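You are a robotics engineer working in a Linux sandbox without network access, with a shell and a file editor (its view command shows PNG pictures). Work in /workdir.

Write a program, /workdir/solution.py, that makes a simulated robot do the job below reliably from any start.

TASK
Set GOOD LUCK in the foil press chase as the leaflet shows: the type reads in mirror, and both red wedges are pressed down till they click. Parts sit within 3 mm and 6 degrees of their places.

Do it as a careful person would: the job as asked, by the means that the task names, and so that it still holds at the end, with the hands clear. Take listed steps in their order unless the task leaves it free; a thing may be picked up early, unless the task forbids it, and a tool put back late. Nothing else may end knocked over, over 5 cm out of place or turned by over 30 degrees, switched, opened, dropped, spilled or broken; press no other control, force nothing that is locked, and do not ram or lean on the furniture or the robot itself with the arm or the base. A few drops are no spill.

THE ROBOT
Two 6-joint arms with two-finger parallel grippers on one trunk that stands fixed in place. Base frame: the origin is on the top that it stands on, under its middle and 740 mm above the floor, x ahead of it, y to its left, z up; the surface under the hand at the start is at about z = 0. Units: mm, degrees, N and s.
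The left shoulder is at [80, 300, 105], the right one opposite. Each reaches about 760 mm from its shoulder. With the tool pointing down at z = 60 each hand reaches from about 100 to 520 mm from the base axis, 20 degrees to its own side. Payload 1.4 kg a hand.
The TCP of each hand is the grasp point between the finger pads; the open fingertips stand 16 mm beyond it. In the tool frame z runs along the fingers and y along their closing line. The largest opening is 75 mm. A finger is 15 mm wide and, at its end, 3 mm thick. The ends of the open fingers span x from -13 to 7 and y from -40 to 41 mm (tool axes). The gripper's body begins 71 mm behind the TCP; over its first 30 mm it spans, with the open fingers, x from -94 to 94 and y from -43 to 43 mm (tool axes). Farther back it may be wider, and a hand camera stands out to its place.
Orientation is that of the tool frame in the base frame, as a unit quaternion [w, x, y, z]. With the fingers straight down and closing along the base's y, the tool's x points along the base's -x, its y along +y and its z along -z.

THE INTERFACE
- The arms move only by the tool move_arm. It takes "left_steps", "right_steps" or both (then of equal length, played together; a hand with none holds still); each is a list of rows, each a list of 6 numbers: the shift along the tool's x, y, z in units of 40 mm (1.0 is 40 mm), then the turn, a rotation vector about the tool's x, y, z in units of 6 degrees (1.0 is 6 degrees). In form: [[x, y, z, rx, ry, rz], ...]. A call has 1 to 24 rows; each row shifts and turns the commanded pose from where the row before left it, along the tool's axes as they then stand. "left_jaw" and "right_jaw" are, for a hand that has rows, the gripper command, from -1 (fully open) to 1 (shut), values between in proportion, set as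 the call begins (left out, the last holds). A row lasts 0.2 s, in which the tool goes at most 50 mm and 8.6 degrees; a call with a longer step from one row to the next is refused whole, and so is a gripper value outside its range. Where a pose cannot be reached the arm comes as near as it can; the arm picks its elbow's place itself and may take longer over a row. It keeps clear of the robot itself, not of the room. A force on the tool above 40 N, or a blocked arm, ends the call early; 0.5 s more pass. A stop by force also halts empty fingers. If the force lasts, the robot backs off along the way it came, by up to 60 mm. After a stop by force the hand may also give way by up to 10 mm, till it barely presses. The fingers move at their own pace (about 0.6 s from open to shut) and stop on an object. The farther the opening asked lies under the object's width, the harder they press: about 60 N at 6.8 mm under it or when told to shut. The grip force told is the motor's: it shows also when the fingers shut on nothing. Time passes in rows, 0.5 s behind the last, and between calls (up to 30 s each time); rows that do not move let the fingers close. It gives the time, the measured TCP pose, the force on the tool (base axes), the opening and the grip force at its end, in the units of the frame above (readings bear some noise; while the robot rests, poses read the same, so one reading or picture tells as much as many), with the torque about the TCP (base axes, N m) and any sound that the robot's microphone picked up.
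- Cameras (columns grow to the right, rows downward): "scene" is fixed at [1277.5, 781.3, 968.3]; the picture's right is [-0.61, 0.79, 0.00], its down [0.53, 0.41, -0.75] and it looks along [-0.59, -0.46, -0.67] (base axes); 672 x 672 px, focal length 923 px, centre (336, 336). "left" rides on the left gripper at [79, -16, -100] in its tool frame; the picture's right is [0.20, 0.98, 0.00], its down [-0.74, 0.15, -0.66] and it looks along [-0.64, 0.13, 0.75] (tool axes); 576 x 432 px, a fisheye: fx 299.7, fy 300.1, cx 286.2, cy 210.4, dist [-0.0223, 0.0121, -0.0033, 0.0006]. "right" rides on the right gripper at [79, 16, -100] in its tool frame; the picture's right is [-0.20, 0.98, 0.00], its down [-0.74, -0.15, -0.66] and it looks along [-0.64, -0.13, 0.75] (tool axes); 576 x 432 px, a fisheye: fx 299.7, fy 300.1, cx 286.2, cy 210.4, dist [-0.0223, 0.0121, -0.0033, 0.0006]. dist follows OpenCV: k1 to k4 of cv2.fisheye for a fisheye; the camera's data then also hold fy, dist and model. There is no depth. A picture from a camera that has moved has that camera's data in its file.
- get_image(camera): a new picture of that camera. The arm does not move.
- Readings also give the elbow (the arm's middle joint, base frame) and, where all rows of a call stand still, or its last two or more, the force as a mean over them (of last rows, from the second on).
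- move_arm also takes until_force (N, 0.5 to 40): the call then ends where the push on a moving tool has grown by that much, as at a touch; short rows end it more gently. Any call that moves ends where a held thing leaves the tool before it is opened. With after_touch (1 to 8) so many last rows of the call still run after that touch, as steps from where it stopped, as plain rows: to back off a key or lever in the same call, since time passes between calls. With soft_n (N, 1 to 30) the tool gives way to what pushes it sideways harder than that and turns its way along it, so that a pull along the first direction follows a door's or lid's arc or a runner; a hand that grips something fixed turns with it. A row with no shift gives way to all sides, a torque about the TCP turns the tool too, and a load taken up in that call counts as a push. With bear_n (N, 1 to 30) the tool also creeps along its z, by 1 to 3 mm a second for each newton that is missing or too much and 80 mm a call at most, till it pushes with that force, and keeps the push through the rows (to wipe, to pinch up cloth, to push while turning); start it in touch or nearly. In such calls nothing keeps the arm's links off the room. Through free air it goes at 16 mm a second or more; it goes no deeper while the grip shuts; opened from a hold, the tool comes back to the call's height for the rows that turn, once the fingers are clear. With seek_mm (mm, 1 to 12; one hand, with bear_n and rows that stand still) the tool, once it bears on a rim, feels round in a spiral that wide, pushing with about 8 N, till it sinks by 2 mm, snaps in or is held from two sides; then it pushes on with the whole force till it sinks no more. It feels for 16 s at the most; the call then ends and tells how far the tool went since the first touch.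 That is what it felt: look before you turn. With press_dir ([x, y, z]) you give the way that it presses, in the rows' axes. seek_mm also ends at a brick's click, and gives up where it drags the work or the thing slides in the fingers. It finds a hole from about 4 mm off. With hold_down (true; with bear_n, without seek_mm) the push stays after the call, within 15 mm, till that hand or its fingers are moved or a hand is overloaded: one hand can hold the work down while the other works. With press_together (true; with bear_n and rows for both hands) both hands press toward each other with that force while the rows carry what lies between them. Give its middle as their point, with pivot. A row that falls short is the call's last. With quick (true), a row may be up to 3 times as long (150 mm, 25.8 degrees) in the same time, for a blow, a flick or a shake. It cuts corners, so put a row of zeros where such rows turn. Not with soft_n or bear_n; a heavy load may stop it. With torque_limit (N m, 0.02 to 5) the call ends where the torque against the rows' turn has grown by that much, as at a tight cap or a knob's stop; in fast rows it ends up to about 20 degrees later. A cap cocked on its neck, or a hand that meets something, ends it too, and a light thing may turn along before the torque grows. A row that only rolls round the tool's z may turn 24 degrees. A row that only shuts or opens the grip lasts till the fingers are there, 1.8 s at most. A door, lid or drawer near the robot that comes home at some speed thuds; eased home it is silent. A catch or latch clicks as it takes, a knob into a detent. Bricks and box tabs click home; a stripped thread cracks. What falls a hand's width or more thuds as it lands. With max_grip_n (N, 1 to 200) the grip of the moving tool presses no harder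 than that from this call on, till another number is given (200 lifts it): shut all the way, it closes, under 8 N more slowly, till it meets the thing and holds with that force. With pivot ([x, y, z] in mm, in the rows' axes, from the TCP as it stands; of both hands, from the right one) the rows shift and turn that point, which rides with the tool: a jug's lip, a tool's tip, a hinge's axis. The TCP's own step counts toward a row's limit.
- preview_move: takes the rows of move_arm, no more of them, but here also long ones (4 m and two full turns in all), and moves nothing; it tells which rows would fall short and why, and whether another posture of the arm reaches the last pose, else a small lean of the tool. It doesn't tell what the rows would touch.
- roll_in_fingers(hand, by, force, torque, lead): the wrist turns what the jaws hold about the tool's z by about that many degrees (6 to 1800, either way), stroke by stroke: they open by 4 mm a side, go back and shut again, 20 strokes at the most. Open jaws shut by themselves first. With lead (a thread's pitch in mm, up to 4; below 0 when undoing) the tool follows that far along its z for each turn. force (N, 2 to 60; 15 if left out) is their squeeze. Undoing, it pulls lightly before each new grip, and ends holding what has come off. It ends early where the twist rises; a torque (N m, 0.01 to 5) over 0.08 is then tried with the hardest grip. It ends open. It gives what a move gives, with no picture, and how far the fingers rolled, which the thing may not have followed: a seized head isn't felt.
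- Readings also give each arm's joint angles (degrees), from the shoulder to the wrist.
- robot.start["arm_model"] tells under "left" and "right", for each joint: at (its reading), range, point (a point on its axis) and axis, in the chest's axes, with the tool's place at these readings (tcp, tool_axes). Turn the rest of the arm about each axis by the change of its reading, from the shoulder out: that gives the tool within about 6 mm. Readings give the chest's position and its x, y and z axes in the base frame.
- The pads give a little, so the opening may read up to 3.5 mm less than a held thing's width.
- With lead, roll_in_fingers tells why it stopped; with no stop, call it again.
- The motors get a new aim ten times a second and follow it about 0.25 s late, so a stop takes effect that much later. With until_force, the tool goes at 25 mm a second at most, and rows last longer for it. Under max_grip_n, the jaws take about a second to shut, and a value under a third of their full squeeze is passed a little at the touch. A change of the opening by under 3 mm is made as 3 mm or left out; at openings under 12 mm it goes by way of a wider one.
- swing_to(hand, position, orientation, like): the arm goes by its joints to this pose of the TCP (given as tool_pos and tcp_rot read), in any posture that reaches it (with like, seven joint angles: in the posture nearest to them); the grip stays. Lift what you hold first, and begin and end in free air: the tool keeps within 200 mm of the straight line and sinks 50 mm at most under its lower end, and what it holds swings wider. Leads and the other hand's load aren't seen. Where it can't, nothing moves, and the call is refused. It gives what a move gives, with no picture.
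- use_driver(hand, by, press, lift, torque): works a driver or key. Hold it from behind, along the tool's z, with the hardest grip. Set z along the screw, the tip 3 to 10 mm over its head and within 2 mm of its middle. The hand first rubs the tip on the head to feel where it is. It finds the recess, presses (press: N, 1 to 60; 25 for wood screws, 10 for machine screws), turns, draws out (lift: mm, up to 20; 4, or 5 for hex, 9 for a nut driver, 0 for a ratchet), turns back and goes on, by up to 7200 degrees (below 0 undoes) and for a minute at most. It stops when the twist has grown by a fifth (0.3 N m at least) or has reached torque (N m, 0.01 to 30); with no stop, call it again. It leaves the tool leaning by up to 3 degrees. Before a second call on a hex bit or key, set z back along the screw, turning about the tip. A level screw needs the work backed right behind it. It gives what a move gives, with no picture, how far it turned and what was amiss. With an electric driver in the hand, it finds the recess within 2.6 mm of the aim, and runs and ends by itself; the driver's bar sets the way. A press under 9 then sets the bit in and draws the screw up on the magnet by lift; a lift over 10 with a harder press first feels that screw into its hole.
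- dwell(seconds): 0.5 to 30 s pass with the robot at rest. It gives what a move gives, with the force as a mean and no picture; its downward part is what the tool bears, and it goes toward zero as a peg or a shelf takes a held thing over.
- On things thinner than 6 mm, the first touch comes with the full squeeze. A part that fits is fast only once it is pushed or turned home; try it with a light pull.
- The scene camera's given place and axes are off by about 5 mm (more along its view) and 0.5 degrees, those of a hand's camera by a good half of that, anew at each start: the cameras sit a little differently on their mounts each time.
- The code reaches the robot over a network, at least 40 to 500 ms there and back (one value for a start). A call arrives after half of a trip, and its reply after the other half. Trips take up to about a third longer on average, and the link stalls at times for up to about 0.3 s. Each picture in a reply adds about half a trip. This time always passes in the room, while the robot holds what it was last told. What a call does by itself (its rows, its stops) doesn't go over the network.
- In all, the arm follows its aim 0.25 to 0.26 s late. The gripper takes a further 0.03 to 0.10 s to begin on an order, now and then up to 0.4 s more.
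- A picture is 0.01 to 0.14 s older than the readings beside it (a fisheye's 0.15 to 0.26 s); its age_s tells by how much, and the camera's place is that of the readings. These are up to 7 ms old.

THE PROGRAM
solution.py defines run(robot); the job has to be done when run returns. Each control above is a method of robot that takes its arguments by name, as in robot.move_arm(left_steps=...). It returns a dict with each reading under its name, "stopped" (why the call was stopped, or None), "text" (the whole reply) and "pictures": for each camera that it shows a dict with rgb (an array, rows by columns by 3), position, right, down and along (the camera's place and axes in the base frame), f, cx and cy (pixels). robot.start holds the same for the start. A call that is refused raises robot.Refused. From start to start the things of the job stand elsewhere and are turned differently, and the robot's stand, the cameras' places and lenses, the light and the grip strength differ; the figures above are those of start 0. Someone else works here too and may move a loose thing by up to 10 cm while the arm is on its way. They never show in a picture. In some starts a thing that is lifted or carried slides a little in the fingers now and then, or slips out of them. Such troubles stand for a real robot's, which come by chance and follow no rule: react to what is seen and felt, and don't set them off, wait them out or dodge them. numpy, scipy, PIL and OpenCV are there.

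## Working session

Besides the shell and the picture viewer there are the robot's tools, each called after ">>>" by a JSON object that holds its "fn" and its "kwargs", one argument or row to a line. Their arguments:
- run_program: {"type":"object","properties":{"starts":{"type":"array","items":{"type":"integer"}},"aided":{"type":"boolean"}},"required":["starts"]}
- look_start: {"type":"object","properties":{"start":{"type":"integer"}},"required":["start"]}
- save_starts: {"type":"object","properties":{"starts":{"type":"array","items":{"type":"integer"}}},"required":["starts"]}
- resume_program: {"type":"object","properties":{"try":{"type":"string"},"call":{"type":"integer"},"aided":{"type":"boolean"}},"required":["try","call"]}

Start 0 reads:
clock: 0.0
left_tool_pos: [397.4, 297.3, 113.8]
left_tcp_rot: [-0.011, 0.0, 1.0, -0.001]
left_wrist_force: [0.1, 0.0, 0.0]
left_wrist_torque: [-0.01, -0.01, -0.01]
left_opening: 75.0
left_gripper_force: 0.2
left_joint angles: [0.3, 25.8, 0.0, 75.6, 79.9, 89.8, 0.4]
left_elbow: [195.0, 299.1, 343.0]
right_tool_pos: [397.6, -296.7, 121.1]
right_tcp_rot: [-0.014, 0.0, 1.0, 0.003]
right_wrist_force: [-0.2, 0.0, 0.1]
right_wrist_torque: [0.0, -0.01, 0.0]
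right_opening: 75.0
right_gripper_force: 0.0
right_joint angles: [0.3, 26.2, 0.0, 73.4, 81.9, 89.7, 0.3]
right_elbow: [196.9, -298.9, 342.1]
chest position: [-0.1, 0.0, 104.9]
chest axes: [[1.0, 0.0, 0.0], [0.0, 1.0, 0.0], [0.0, 0.0, 1.0]]
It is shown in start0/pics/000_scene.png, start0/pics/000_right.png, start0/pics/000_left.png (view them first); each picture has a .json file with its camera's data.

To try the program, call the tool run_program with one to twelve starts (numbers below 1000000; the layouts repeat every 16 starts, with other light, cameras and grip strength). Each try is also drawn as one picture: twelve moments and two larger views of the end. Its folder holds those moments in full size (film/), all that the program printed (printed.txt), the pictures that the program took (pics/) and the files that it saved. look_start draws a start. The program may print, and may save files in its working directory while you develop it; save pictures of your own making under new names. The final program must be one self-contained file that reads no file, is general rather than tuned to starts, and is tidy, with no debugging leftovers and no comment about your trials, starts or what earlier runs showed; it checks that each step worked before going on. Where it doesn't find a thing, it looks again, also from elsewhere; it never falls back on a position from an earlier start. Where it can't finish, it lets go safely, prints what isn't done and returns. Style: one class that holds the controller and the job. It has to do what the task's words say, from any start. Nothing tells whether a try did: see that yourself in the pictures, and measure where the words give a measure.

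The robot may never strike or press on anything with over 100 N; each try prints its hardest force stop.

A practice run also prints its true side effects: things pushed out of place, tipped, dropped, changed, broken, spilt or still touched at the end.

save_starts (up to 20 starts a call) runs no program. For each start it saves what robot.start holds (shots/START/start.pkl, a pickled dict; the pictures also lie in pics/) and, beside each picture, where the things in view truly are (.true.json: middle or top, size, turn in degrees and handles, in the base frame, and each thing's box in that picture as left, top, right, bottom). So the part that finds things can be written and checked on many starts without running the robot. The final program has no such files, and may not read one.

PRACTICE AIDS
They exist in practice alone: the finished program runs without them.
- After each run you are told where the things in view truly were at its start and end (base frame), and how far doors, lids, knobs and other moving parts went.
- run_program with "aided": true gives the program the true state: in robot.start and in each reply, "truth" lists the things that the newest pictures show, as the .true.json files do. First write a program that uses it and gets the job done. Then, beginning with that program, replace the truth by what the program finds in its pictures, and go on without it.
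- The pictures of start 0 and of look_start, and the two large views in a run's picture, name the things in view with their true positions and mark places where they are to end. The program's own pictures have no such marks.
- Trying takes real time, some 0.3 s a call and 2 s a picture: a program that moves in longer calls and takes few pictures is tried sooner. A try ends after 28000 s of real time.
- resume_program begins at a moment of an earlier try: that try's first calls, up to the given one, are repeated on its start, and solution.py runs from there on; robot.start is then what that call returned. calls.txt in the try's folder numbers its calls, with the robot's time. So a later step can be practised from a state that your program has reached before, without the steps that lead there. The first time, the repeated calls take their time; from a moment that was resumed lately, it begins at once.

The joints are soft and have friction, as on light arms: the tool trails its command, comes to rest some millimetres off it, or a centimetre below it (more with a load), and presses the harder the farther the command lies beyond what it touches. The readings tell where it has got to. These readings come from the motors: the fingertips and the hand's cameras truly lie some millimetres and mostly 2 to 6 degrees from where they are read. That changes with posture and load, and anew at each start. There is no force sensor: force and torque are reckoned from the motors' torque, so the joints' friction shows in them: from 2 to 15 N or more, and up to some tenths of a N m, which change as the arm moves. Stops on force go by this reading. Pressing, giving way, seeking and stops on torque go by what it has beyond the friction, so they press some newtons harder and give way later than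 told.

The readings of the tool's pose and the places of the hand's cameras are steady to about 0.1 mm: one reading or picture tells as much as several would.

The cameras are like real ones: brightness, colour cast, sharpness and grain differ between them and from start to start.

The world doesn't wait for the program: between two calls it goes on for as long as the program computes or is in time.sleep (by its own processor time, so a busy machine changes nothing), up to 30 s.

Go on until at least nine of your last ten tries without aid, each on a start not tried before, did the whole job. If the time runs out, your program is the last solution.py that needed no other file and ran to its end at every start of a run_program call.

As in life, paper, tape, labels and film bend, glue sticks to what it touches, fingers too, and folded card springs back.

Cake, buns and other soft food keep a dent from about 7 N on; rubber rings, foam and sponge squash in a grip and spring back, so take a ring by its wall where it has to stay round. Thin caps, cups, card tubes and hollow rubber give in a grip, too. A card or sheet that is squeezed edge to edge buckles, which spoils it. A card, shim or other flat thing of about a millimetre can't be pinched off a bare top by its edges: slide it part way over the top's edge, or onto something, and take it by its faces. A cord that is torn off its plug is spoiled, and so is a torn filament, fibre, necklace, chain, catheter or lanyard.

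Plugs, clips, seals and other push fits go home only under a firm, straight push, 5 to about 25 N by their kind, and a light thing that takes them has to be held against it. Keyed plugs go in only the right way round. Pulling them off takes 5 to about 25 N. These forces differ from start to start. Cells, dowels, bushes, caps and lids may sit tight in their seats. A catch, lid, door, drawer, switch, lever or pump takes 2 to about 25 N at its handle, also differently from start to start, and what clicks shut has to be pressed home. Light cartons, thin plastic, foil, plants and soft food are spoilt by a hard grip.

```bash
cd /workdir; ls -laR . | head -50; cat start0/pics/*.json; nproc; python3 -V
```

```text
.:
total 16
drwxr-xr-x  4 agent agent 4096 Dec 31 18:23 .
drwxr-xr-x 22 root  root  4096 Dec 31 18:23 ..
drwxr-xr-x  2 agent agent 4096 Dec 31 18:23 pics
drwxr-xr-x  3 agent agent 4096 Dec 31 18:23 start0

./pics:
total 8
drwxr-xr-x 2 agent agent 4096 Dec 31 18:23 .
drwxr-xr-x 4 agent agent 4096 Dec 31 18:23 ..

./start0:
total 12
drwxr-xr-x 3 agent agent 4096 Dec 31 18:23 .
drwxr-xr-x 4 agent agent 4096 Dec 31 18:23 ..
drwxr-xr-x 2 agent agent 4096 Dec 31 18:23 pics

./start0/pics:
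total 1312
drwxr-xr-x 2 agent agent   4096 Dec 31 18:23 .
drwxr-xr-x 3 agent agent   4096 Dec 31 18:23 ..
-rw-r--r-- 1 agent agent    270 Jan  1  1970 000_left.json
-rw-r--r-- 1 agent agent 376353 Jan  1  1970 000_left.png
-rw-r--r-- 1 agent agent    275 Jan  1  1970 000_right.json
-rw-r--r-- 1 agent agent 291413 Jan  1  1970 000_right.png
-rw-r--r-- 1 agent agent    196 Jan  1  1970 000_scene.json
-rw-r--r-- 1 agent agent 648735 Jan  1  1970 000_scene.png
{"position": [320.5, 281.0, 215.7], "right": [-0.2021, 0.9794, 0.0019], "down": [0.7532, 0.1542, 0.6395], "along": [0.626, 0.1307, -0.7688], "f": 299.7, "cx": 286.2, "cy": 210.4, "fy": 300.1, "dist": [-0.0223, 0.0121, -0.0033, 0.0006], "model": "fisheye", "age_s": 0.24}{"position": [322.2, -281.5, 223.3], "right": [0.2037, 0.9791, -0.0007], "down": [0.7557, -0.1567, 0.6359], "along": [0.6224, -0.1299, -0.7718], "f": 299.7, "cx": 286.2, "cy": 210.4, "fy": 300.1, "dist": [-0.0223, 0.0121, -0.0033, 0.0006], "model": "fisheye", "age_s": 0.208}{"position": [1277.5, 781.3, 968.3], "right": [-0.6114, 0.7913, 0.0], "down": [0.5269, 0.4071, -0.7461], "along": [-0.5904, -0.4561, -0.6658], "f": 923.2, "cx": 336.0, "cy": 336.0, "age_s": 0.083}2
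Python 3.13.15
```

View /workdir/start0/pics/000_scene.png

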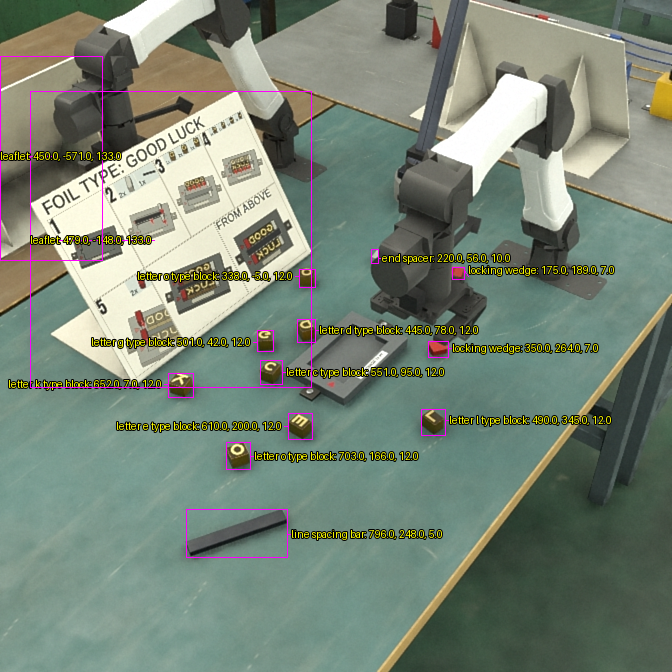

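View /workdir/start0/pics/000_right.png

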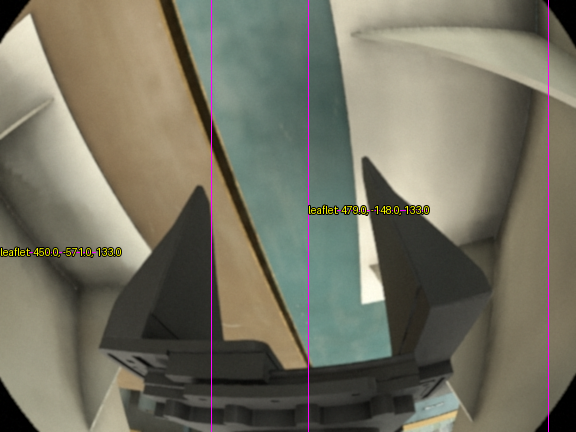

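View /workdir/start0/pics/000_left.png

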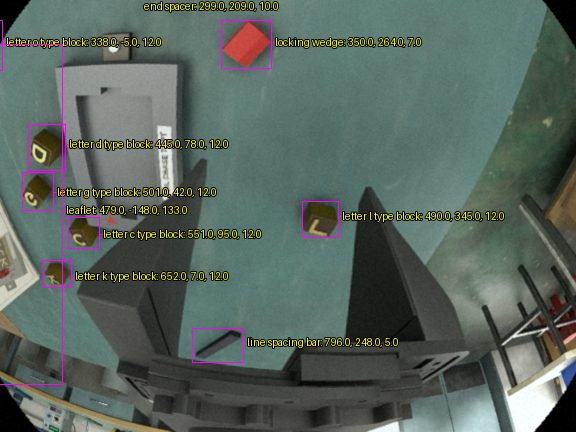

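>>> {"fn": "save_starts", "kwargs": {
  "starts": [0,1,2,3,4,5,6,7,8,9,10,11,12,13,14,15]
}}

```text
shots/0: start.pkl, pics/000_scene.true.json, pics/000_right.true.json, pics/000_left.true.json
shots/1: start.pkl, pics/000_scene.true.json, pics/000_right.true.json, pics/000_left.true.json
shots/2: start.pkl, pics/000_scene.true.json, pics/000_right.true.json, pics/000_left.true.json
shots/3: start.pkl, pics/000_scene.true.json, pics/000_right.true.json, pics/000_left.true.json
shots/4: start.pkl, pics/000_scene.true.json, pics/000_right.true.json, pics/000_left.true.json
shots/5: start.pkl, pics/000_scene.true.json, pics/000_right.true.json, pics/000_left.true.json
shots/6: start.pkl, pics/000_scene.true.json, pics/000_right.true.json, pics/000_left.true.json
shots/7: start.pkl, pics/000_scene.true.json, pics/000_right.true.json, pics/000_left.true.json
shots/8: start.pkl, pics/000_scene.true.json, pics/000_right.true.json, pics/000_left.true.json
shots/9: start.pkl, pics/000_scene.true.json, pics/000_right.true.json, pics/000_left.true.json
shots/10: start.pkl, pics/000_scene.true.json, pics/000_right.true.json, pics/000_left.true.json
shots/11: start.pkl, pics/000_scene.true.json, pics/000_right.true.json, pics/000_left.true.json
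shots/12: start.pkl, pics/000_scene.true.json, pics/000_right.true.json, pics/000_left.true.json
shots/13: start.pkl, pics/000_scene.true.json, pics/000_right.true.json, pics/000_left.true.json
shots/14: start.pkl, pics/000_scene.true.json, pics/000_right.true.json, pics/000_left.true.json
shots/15: start.pkl, pics/000_scene.true.json, pics/000_right.true.json, pics/000_left.true.json
```

>>> {"fn": "look_start", "kwargs": {
  "start": 1
}}

```text
clock: 0.0
left_tool_pos: [397.6, 296.6, 105.6]
left_tcp_rot: [-0.01, 0.002, 1.0, -0.003]
left_wrist_force: [0.4, -0.6, -0.5]
left_wrist_torque: [0.0, 0.01, -0.01]
left_opening: 74.9
left_gripper_force: 0.0
left_joint angles: [0.4, 25.6, 0.0, 77.7, 77.8, 89.7, 0.2]
left_elbow: [194.0, 298.8, 343.1]
right_tool_pos: [396.3, -296.9, 122.2]
right_tcp_rot: [-0.017, -0.003, 1.0, 0.003]
right_wrist_force: [0.6, 0.2, -0.3]
right_wrist_torque: [0.03, 0.0, 0.02]
right_opening: 74.9
right_gripper_force: 0.1
right_joint angles: [0.4, 26.2, 0.0, 73.2, 82.5, 89.7, 0.1]
right_elbow: [197.1, -299.0, 341.9]
chest position: [0.0, 0.1, 105.0]
chest axes: [[1.0, 0.0, 0.0], [0.0, 1.0, 0.0], [0.0, 0.0, 1.0]]
pictures: runs/002_start1/pics/000_scene.png, runs/002_start1/pics/000_right.png, runs/002_start1/pics/000_left.png
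```

```bash
cd /workdir; ls shots/0 shots/0/pics; python3 -c "
import json
for c in ['scene','left','right']:
    print(c)
    d=json.load(open(f'shots/0/pics/000_{c}.true.json'))
    if isinstance(d,list):
        for x in d: print(x)
    else: print(d)
import pickle
s=pickle.load(open('shots/0/start.pkl','rb'))
for k,v in s.items():
    if k!='pictures': print(k,':',v)
for k,v in s['pictures'].items(): print(k,{a:(b if a!='rgb' else b.shape) for a,b in v.items()})
"; pip list 2>/dev/null; free -g; which gcc g++ cc
```

```text
shots/0:
pics
start.pkl

shots/0/pics:
000_left.json
000_left.png
000_left.true.json
000_right.json
000_right.png
000_right.true.json
000_scene.json
000_scene.png
000_scene.true.json
scene
{'time_s': 0.0, 'things': [{'name': 'line spacing bar', 'centre': [796.0, 248.0, 5.0], 'size': [129.0, 18.0, 10.0], 'yaw': -29.0, 'tilt': 0, 'foot_top_z': [0.0, 10.0], 'box': [186, 509, 287, 557]}, {'name': 'end spacer', 'centre': [299.0, 209.0, 10.0], 'size': [12.0, 25.0, 19.0], 'yaw': 18.0, 'tilt': 0, 'foot_top_z': [0.0, 19.0]}, {'name': 'letter g type block', 'centre': [501.0, 42.0, 12.0], 'size': [22.0, 25.0, 23.0], 'yaw': -46.0, 'tilt': 0, 'foot_top_z': [0.0, 23.0], 'box': [257, 330, 273, 351]}, {'name': 'letter o type block', 'centre': [703.0, 166.0, 12.0], 'size': [23.0, 25.0, 23.0], 'yaw': -119.0, 'tilt': 0, 'foot_top_z': [0.0, 23.0], 'box': [226, 442, 250, 469]}, {'name': 'letter o type block', 'centre': [338.0, -5.0, 12.0], 'size': [23.0, 25.0, 23.0], 'yaw': -145.0, 'tilt': 0, 'foot_top_z': [0.0, 23.0], 'box': [299, 269, 315, 287]}, {'name': 'letter d type block', 'centre': [445.0, 78.0, 12.0], 'size': [21.0, 25.0, 23.0], 'yaw': 150.0, 'tilt': 0, 'foot_top_z': [0.0, 23.0], 'box': [297, 319, 315, 342]}, {'name': 'end spacer', 'centre': [220.0, 56.0, 10.0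], 'size': [12.0, 25.0, 19.0], 'yaw': 100.0, 'tilt': 0, 'foot_top_z': [0.0, 19.0], 'box': [371, 249, 378, 263]}, {'name': 'letter l type block', 'centre': [490.0, 345.0, 12.0], 'size': [20.0, 25.0, 23.0], 'yaw': -11.0, 'tilt': 0, 'foot_top_z': [0.0, 23.0], 'box': [421, 409, 445, 435]}, {'name': 'letter c type block', 'centre': [551.0, 95.0, 12.0], 'size': [22.0, 25.0, 23.0], 'yaw': -80.0, 'tilt': 0, 'foot_top_z': [0.0, 23.0], 'box': [260, 360, 282, 384]}, {'name': 'letter k type block', 'centre': [652.0, 7.0, 12.0], 'size': [24.0, 25.0, 23.0], 'yaw': -165.0, 'tilt': 0, 'foot_top_z': [0.0, 23.0], 'box': [168, 373, 193, 397]}, {'name': 'locking wedge', 'centre': [175.0, 189.0, 7.0], 'size': [14.0, 25.0, 21.0], 'yaw': -71.0, 'tilt': 90, 'foot_top_z': [0.0, 14.0], 'box': [452, 267, 464, 279]}, {'name': 'locking wedge', 'centre': [350.0, 264.0, 7.0], 'size': [14.0, 25.0, 21.0], 'yaw': 55.0, 'tilt': 90, 'foot_top_z': [0.0, 14.0], 'box': [428, 341, 448, 357]}, {'name': 'leaflet', 'centre': [479.0, -148.0, 133.0], 'size': [420.0, 193.0, 265.0], 'yaw': 180.0, 'tilt': 0, 'foot_top_z': [0.0, 265.0], 'box': [30, 91, 311, 387]}, {'name': 'letter e type block', 'centre': [610.0, 200.0, 12.0], 'size': [20.0, 25.0, 23.0], 'yaw': 180.0, 'tilt': 0, 'foot_top_z': [0.0, 23.0], 'box': [288, 413, 312, 439]}, {'name': 'leaflet', 'centre': [450.0, -571.0, 133.0], 'size': [420.0, 193.0, 265.0], 'yaw': 0.0, 'tilt': 0, 'foot_top_z': [0.0, 265.0], 'box': [0, 56, 102, 260]}]}
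left
{'time_s': 0.0, 'things': [{'name': 'line spacing bar', 'centre': [796.0, 248.0, 5.0], 'size': [129.0, 18.0, 10.0], 'yaw': -29.0, 'tilt': 0, 'foot_top_z': [0.0, 10.0], 'box': [192, 328, 243, 362]}, {'name': 'end spacer', 'centre': [299.0, 209.0, 10.0], 'size': [12.0, 25.0, 19.0], 'yaw': 18.0, 'tilt': 0, 'foot_top_z': [0.0, 19.0], 'box': [144, -50, 203, -13]}, {'name': 'letter g type block', 'centre': [501.0, 42.0, 12.0], 'size': [22.0, 25.0, 23.0], 'yaw': -46.0, 'tilt': 0, 'foot_top_z': [0.0, 23.0], 'box': [22, 172, 53, 210]}, {'name': 'letter o type block', 'centre': [703.0, 166.0, 12.0], 'size': [23.0, 25.0, 23.0], 'yaw': -119.0, 'tilt': 0, 'foot_top_z': [0.0, 23.0]}, {'name': 'letter o type block', 'centre': [338.0, -5.0, 12.0], 'size': [23.0, 25.0, 23.0], 'yaw': -145.0, 'tilt': 0, 'foot_top_z': [0.0, 23.0], 'box': [-29, 20, 2, 70]}, {'name': 'letter d type block', 'centre': [445.0, 78.0, 12.0], 'size': [21.0, 25.0, 23.0], 'yaw': 150.0, 'tilt': 0, 'foot_top_z': [0.0, 23.0], 'box': [28, 124, 65, 170]}, {'name': 'end spacer', 'centre': [220.0, 56.0, 10.0], 'size': [12.0, 25.0, 19.0], 'yaw': 100.0, 'tilt': 0, 'foot_top_z': [0.0, 19.0]}, {'name': 'letter l type block', 'centre': [490.0, 345.0, 12.0], 'size': [20.0, 25.0, 23.0], 'yaw': -11.0, 'tilt': 0, 'foot_top_z': [0.0, 23.0], 'box': [302, 201, 338, 237]}, {'name': 'letter c type block', 'centre': [551.0, 95.0, 12.0], 'size': [22.0, 25.0, 23.0], 'yaw': -80.0, 'tilt': 0, 'foot_top_z': [0.0, 23.0], 'box': [68, 217, 99, 248]}, {'name': 'letter k type block', 'centre': [652.0, 7.0, 12.0], 'size': [24.0, 25.0, 23.0], 'yaw': -165.0, 'tilt': 0, 'foot_top_z': [0.0, 23.0], 'box': [43, 260, 71, 287]}, {'name': 'locking wedge', 'centre': [175.0, 189.0, 7.0], 'size': [14.0, 25.0, 21.0], 'yaw': -71.0, 'tilt': 90, 'foot_top_z':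 [0.0, 14.0]}, {'name': 'locking wedge', 'centre': [350.0, 264.0, 7.0], 'size': [14.0, 25.0, 21.0], 'yaw': 55.0, 'tilt': 90, 'foot_top_z': [0.0, 14.0], 'box': [221, 20, 271, 68]}, {'name': 'leaflet', 'centre': [479.0, -148.0, 133.0], 'size': [420.0, 193.0, 265.0], 'yaw': 180.0, 'tilt': 0, 'foot_top_z': [0.0, 265.0], 'box': [-34, 44, 62, 384]}, {'name': 'letter e type block', 'centre': [610.0, 200.0, 12.0], 'size': [20.0, 25.0, 23.0], 'yaw': 180.0, 'tilt': 0, 'foot_top_z': [0.0, 23.0]}, {'name': 'leaflet', 'centre': [450.0, -571.0, 133.0], 'size': [420.0, 193.0, 265.0], 'yaw': 0.0, 'tilt': 0, 'foot_top_z': [0.0, 265.0]}]}
right
{'time_s': 0.0, 'things': [{'name': 'line spacing bar', 'centre': [796.0, 248.0, 5.0], 'size': [129.0, 18.0, 10.0], 'yaw': -29.0, 'tilt': 0, 'foot_top_z': [0.0, 10.0]}, {'name': 'end spacer', 'centre': [299.0, 209.0, 10.0], 'size': [12.0, 25.0, 19.0], 'yaw': 18.0, 'tilt': 0, 'foot_top_z': [0.0, 19.0]}, {'name': 'letter g type block', 'centre': [501.0, 42.0, 12.0], 'size': [22.0, 25.0, 23.0], 'yaw': -46.0, 'tilt': 0, 'foot_top_z': [0.0, 23.0]}, {'name': 'letter o type block', 'centre': [703.0, 166.0, 12.0], 'size': [23.0, 25.0, 23.0], 'yaw': -119.0, 'tilt': 0, 'foot_top_z': [0.0, 23.0]}, {'name': 'letter o type block', 'centre': [338.0, -5.0, 12.0], 'size': [23.0, 25.0, 23.0], 'yaw': -145.0, 'tilt': 0, 'foot_top_z': [0.0, 23.0]}, {'name': 'letter d type block', 'centre': [445.0, 78.0, 12.0], 'size': [21.0, 25.0, 23.0], 'yaw': 150.0, 'tilt': 0, 'foot_top_z': [0.0, 23.0]}, {'name': 'end spacer', 'centre': [220.0, 56.0, 10.0], 'size': [12.0, 25.0, 19.0], 'yaw': 100.0, 'tilt': 0, 'foot_top_z': [0.0, 19.0]}, {'name': 'letter l type block', 'centre': [490.0, 345.0, 12.0], 'size': [20.0, 25.0, 23.0], 'yaw': -11.0, 'tilt': 0, 'foot_top_z': [0.0, 23.0]}, {'name':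 'letter c type block', 'centre': [551.0, 95.0, 12.0], 'size': [22.0, 25.0, 23.0], 'yaw': -80.0, 'tilt': 0, 'foot_top_z': [0.0, 23.0]}, {'name': 'letter k type block', 'centre': [652.0, 7.0, 12.0], 'size': [24.0, 25.0, 23.0], 'yaw': -165.0, 'tilt': 0, 'foot_top_z': [0.0, 23.0]}, {'name': 'locking wedge', 'centre': [175.0, 189.0, 7.0], 'size': [14.0, 25.0, 21.0], 'yaw': -71.0, 'tilt': 90, 'foot_top_z': [0.0, 14.0]}, {'name': 'locking wedge', 'centre': [350.0, 264.0, 7.0], 'size': [14.0, 25.0, 21.0], 'yaw': 55.0, 'tilt': 90, 'foot_top_z': [0.0, 14.0]}, {'name': 'leaflet', 'centre': [479.0, -148.0, 133.0], 'size': [420.0, 193.0, 265.0], 'yaw': 180.0, 'tilt': 0, 'foot_top_z': [0.0, 265.0], 'box': [308, -125, 548, 546]}, {'name': 'letter e type block', 'centre': [610.0, 200.0, 12.0], 'size': [20.0, 25.0, 23.0], 'yaw': 180.0, 'tilt': 0, 'foot_top_z': [0.0, 23.0]}, {'name': 'leaflet', 'centre': [450.0, -571.0, 133.0], 'size': [420.0, 193.0, 265.0], 'yaw': 0.0, 'tilt': 0, 'foot_top_z': [0.0, 265.0], 'box': [-20, -38, 211, 537]}]}
stopped : None
text : clock: 0.0
left_tool_pos: [397.4, 297.3, 113.8]
left_tcp_rot: [-0.011, 0.0, 1.0, -0.001]
left_wrist_force: [0.1, 0.0, 0.0]
left_wrist_torque: [-0.01, -0.01, -0.01]
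left_opening: 75.0
left_gripper_force: 0.2
left_joint angles: [0.3, 25.8, 0.0, 75.6, 79.9, 89.8, 0.4]
left_elbow: [195.0, 299.1, 343.0]
right_tool_pos: [397.6, -296.7, 121.1]
right_tcp_rot: [-0.014, 0.0, 1.0, 0.003]
right_wrist_force: [-0.2, 0.0, 0.1]
right_wrist_torque: [0.0, -0.01, 0.0]
right_opening: 75.0
right_gripper_force: 0.0
right_joint angles: [0.3, 26.2, 0.0, 73.4, 81.9, 89.7, 0.3]
right_elbow: [196.9, -298.9, 342.1]
chest position: [-0.1, 0.0, 104.9]
chest axes: [[1.0, 0.0, 0.0], [0.0, 1.0, 0.0], [0.0, 0.0, 1.0]]
clock : 0.0
left_tool_pos : [397.4, 297.3, 113.8]
left_tcp_rot : [-0.011, 0.0, 1.0, -0.001]
left_wrist_force : [0.1, 0.0, 0.0]
left_wrist_torque : [-0.01, -0.01, -0.01]
left_opening : 75.0
left_gripper_force : 0.2
left_joint angles : [0.3, 25.8, 0.0, 75.6, 79.9, 89.8, 0.4]
left_elbow : [195.0, 299.1, 343.0]
right_tool_pos : [397.6, -296.7, 121.1]
right_tcp_rot : [-0.014, 0.0, 1.0, 0.003]
right_wrist_force : [-0.2, 0.0, 0.1]
right_wrist_torque : [0.0, -0.01, 0.0]
right_opening : 75.0
right_gripper_force : 0.0
right_joint angles : [0.3, 26.2, 0.0, 73.4, 81.9, 89.7, 0.3]
right_elbow : [196.9, -298.9, 342.1]
chest position : [-0.1, 0.0, 104.9]
chest axes : [[1.0, 0.0, 0.0], [0.0, 1.0, 0.0], [0.0, 0.0, 1.0]]
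arm_model : {'left': {'at': [0.34, 25.77, 0.0, 75.63, 79.92, 89.84, 0.37], 'range': [[-148.0, 173.0], [-88.0, 118.0], [0.0, 0.0], [2.0, 175.0], [-88.0, 88.0], [2.0, 178.0], [-118.0, 118.0]], 'point': [[60.0, 300.0, -40.9], [80.0, 299.9, 0.0], [80.0, 299.9, 0.0], [194.8, 299.2, 237.8], [446.8, 297.7, 248.1], [484.6, 297.5, 173.2], [444.3, 297.6, 138.9]], 'axis': [[0.0, 0.0, -1.0], [0.0059, 1.0, 0.0], [0.0, 0.0, 0.0], [0.0059, 1.0, 0.0], [0.0059, 1.0, 0.0], [0.9997, -0.0059, -0.0231], [0.0231, 0.0026, 0.9997]], 'slides': [False, False, False, False, False, False, False], 'tcp': [397.3, 297.3, 8.9], 'tool_axes': [[-0.9997, -0.0005, 0.0231], [-0.0006, 1.0, -0.0026], [-0.0231, -0.0026, -0.9997]]}, 'right': {'at': [0.34, 26.21, 0.0, 73.42, 81.92, 89.7, 0.31], 'range': [[-148.0, 173.0], [-88.0, 118.0], [0.0, 0.0], [2.0, 175.0], [-88.0, 88.0], [2.0, 178.0], [-118.0, 118.0]], 'point': [[60.0, -300.0, -40.9], [80.0, -299.9, 0.0], [80.0, -299.9, 0.0], [196.6, -299.2, 236.9], [448.2, -297.7, 255.1], [485.7, -297.5, 180.0], [445.2, -297.6, 145.8]], 'axis': [[0.0, 0.0, 1.0], [-0.0059, 1.0, 0.0], [0.0, 0.0, 0.0], [-0.0059, 1.0, 0.0], [-0.0059, 1.0, 0.0], [-0.9996, -0.0059, 0.0271], [-0.0271, 0.005, -0.9996]], 'slides': [False, False, False, False, False, False, False], 'tcp': [397.7, -296.9, 16.1], 'tool_axes': [[-0.9996, -0.0005, 0.0271], [-0.0004, 1.0, 0.005], [-0.0271, 0.005, -0.9996]]}}
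scene {'position': array([1277.5,  781.3,  968.3]), 'right': array([-0.6114,  0.7913,  0.    ]), 'down': array([ 0.5269,  0.4071, -0.7461]), 'along': array([-0.5904, -0.4561, -0.6658]), 'f': 923.2, 'cx': 336.0, 'cy': 336.0, 'age_s': 0.083, 'rgb': (672, 672, 3)}
right {'position': array([ 322.2, -281.5,  223.3]), 'right': array([ 2.037e-01,  9.791e-01, -7.000e-04]), 'down': array([ 0.7557, -0.1567,  0.6359]), 'along': array([ 0.6224, -0.1299, -0.7718]), 'f': 299.7, 'cx': 286.2, 'cy': 210.4, 'fy': 300.1, 'dist': array([-0.0223,  0.0121, -0.0033,  0.0006]), 'model': 'fisheye', 'age_s': 0.208, 'rgb': (432, 576, 3)}
left {'position': array([320.5, 281. , 215.7]), 'right': array([-0.2021,  0.9794,  0.0019]), 'down': array([0.7532, 0.1542, 0.6395]), 'along': array([ 0.626 ,  0.1307, -0.7688]), 'f': 299.7, 'cx': 286.2, 'cy': 210.4, 'fy': 300.1, 'dist': array([-0.0223,  0.0121, -0.0033,  0.0006]), 'model': 'fisheye', 'age_s': 0.24, 'rgb': (432, 576, 3)}
               total        used        free      shared  buff/cache   available
Mem:               3           0           3           0           0           3
Swap:              0           0           0which: no gcc in (/usr/local/sbin:/usr/local/bin:/usr/sbin:/usr/bin:/sbin:/bin)
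which: no g++ in (/usr/local/sbin:/usr/local/bin:/usr/sbin:/usr/bin:/sbin:/bin)
which: no cc in (/usr/local/sbin:/usr/local/bin:/usr/sbin:/usr/bin:/sbin:/bin)
```

View /workdir/runs/002_start1/pics/000_scene.png

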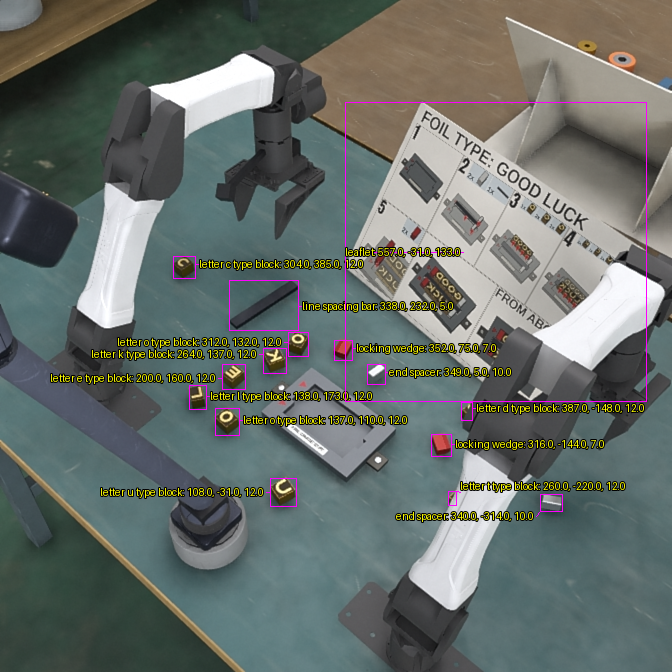

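View /workdir/dev/m0.png

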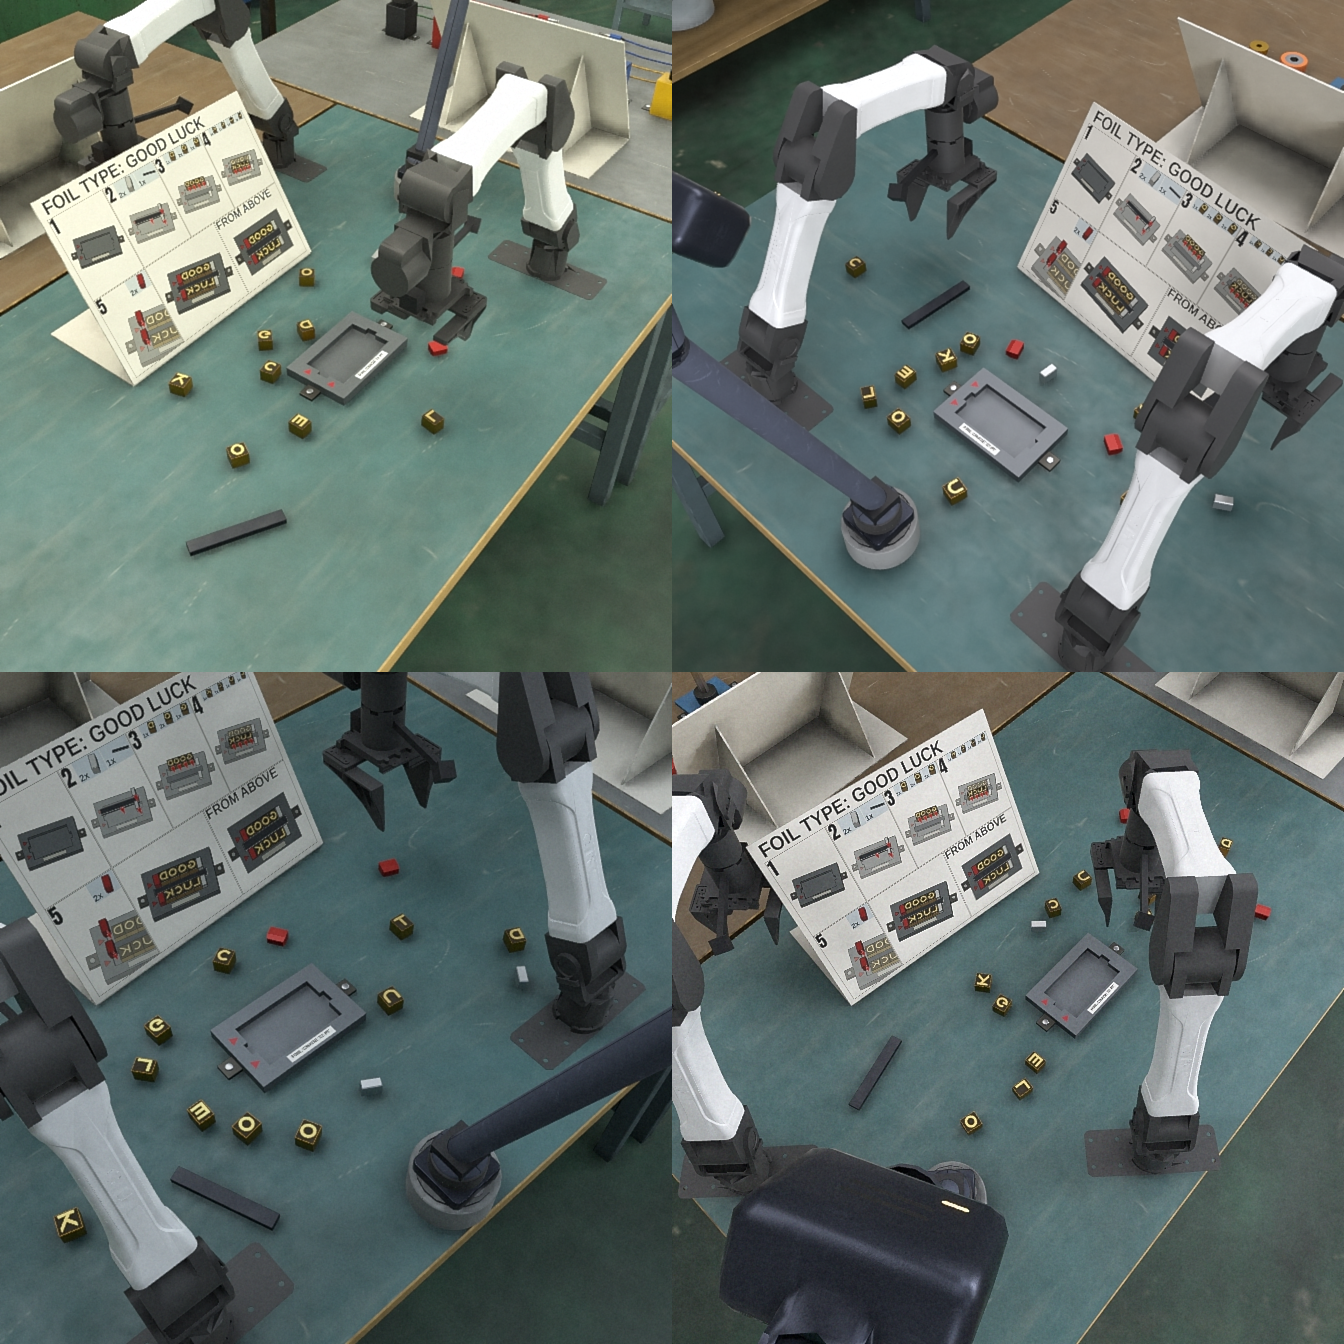

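View /workdir/dev/m1.png

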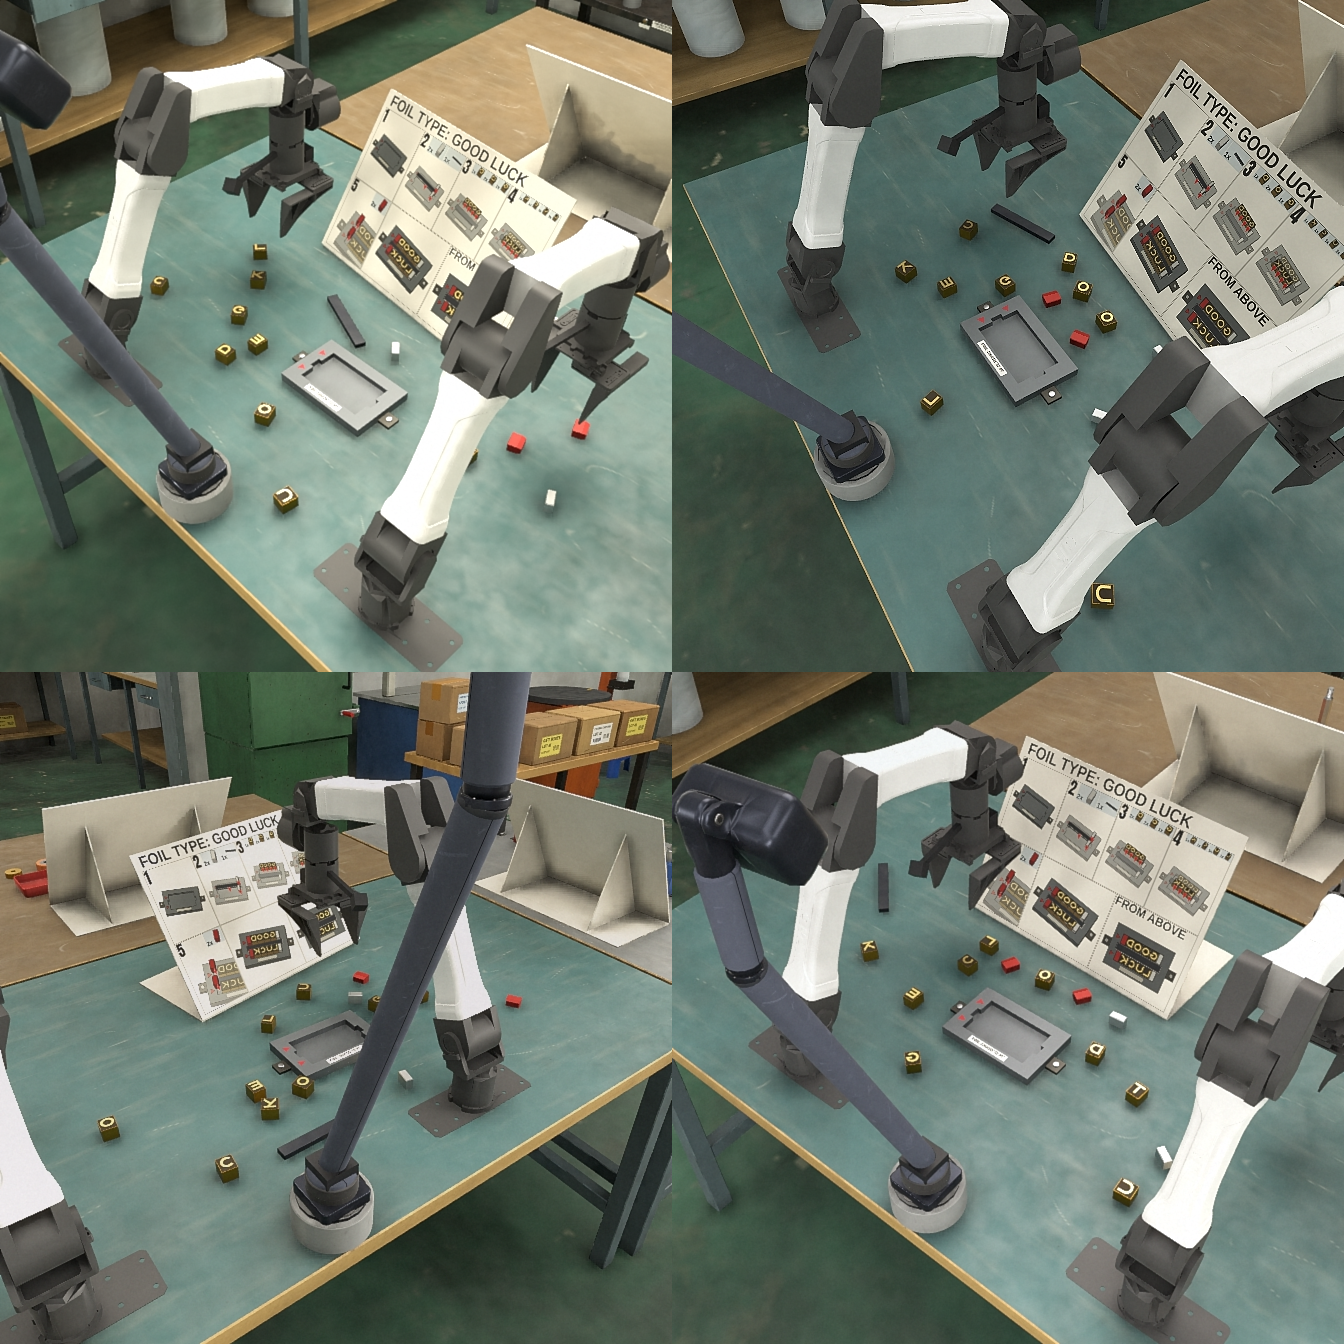

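View /workdir/dev/m2.png

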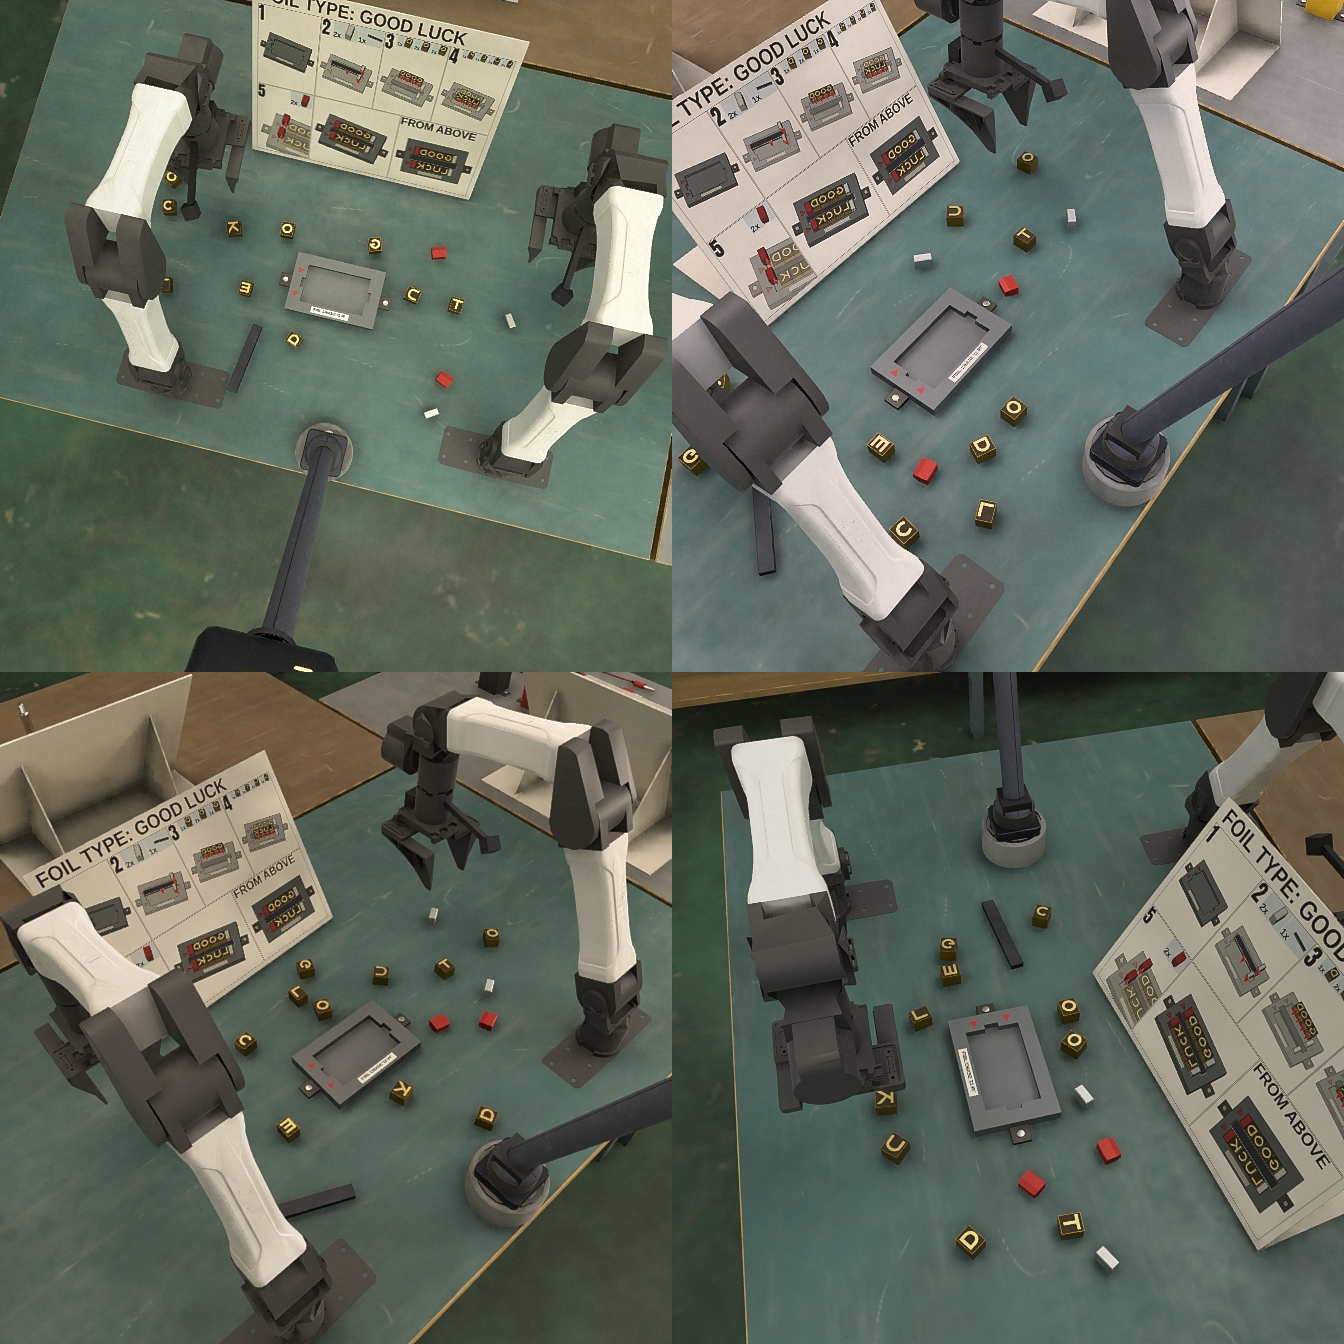

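View /workdir/dev/m3.png

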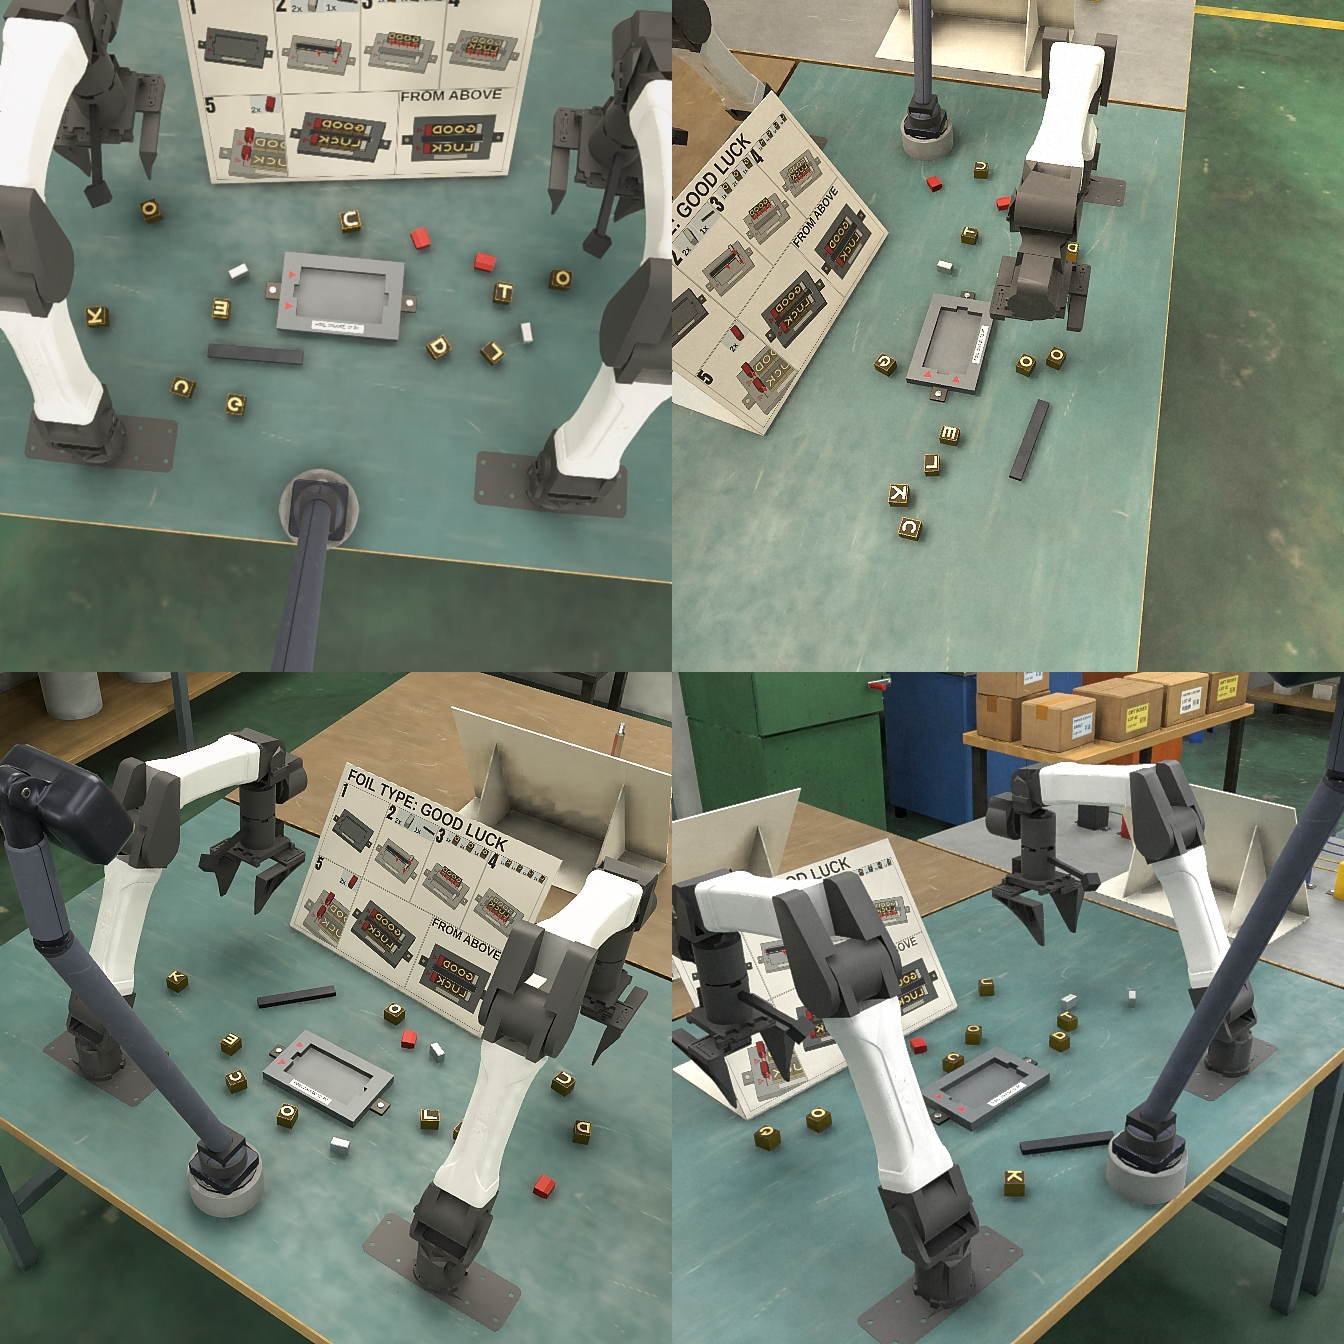

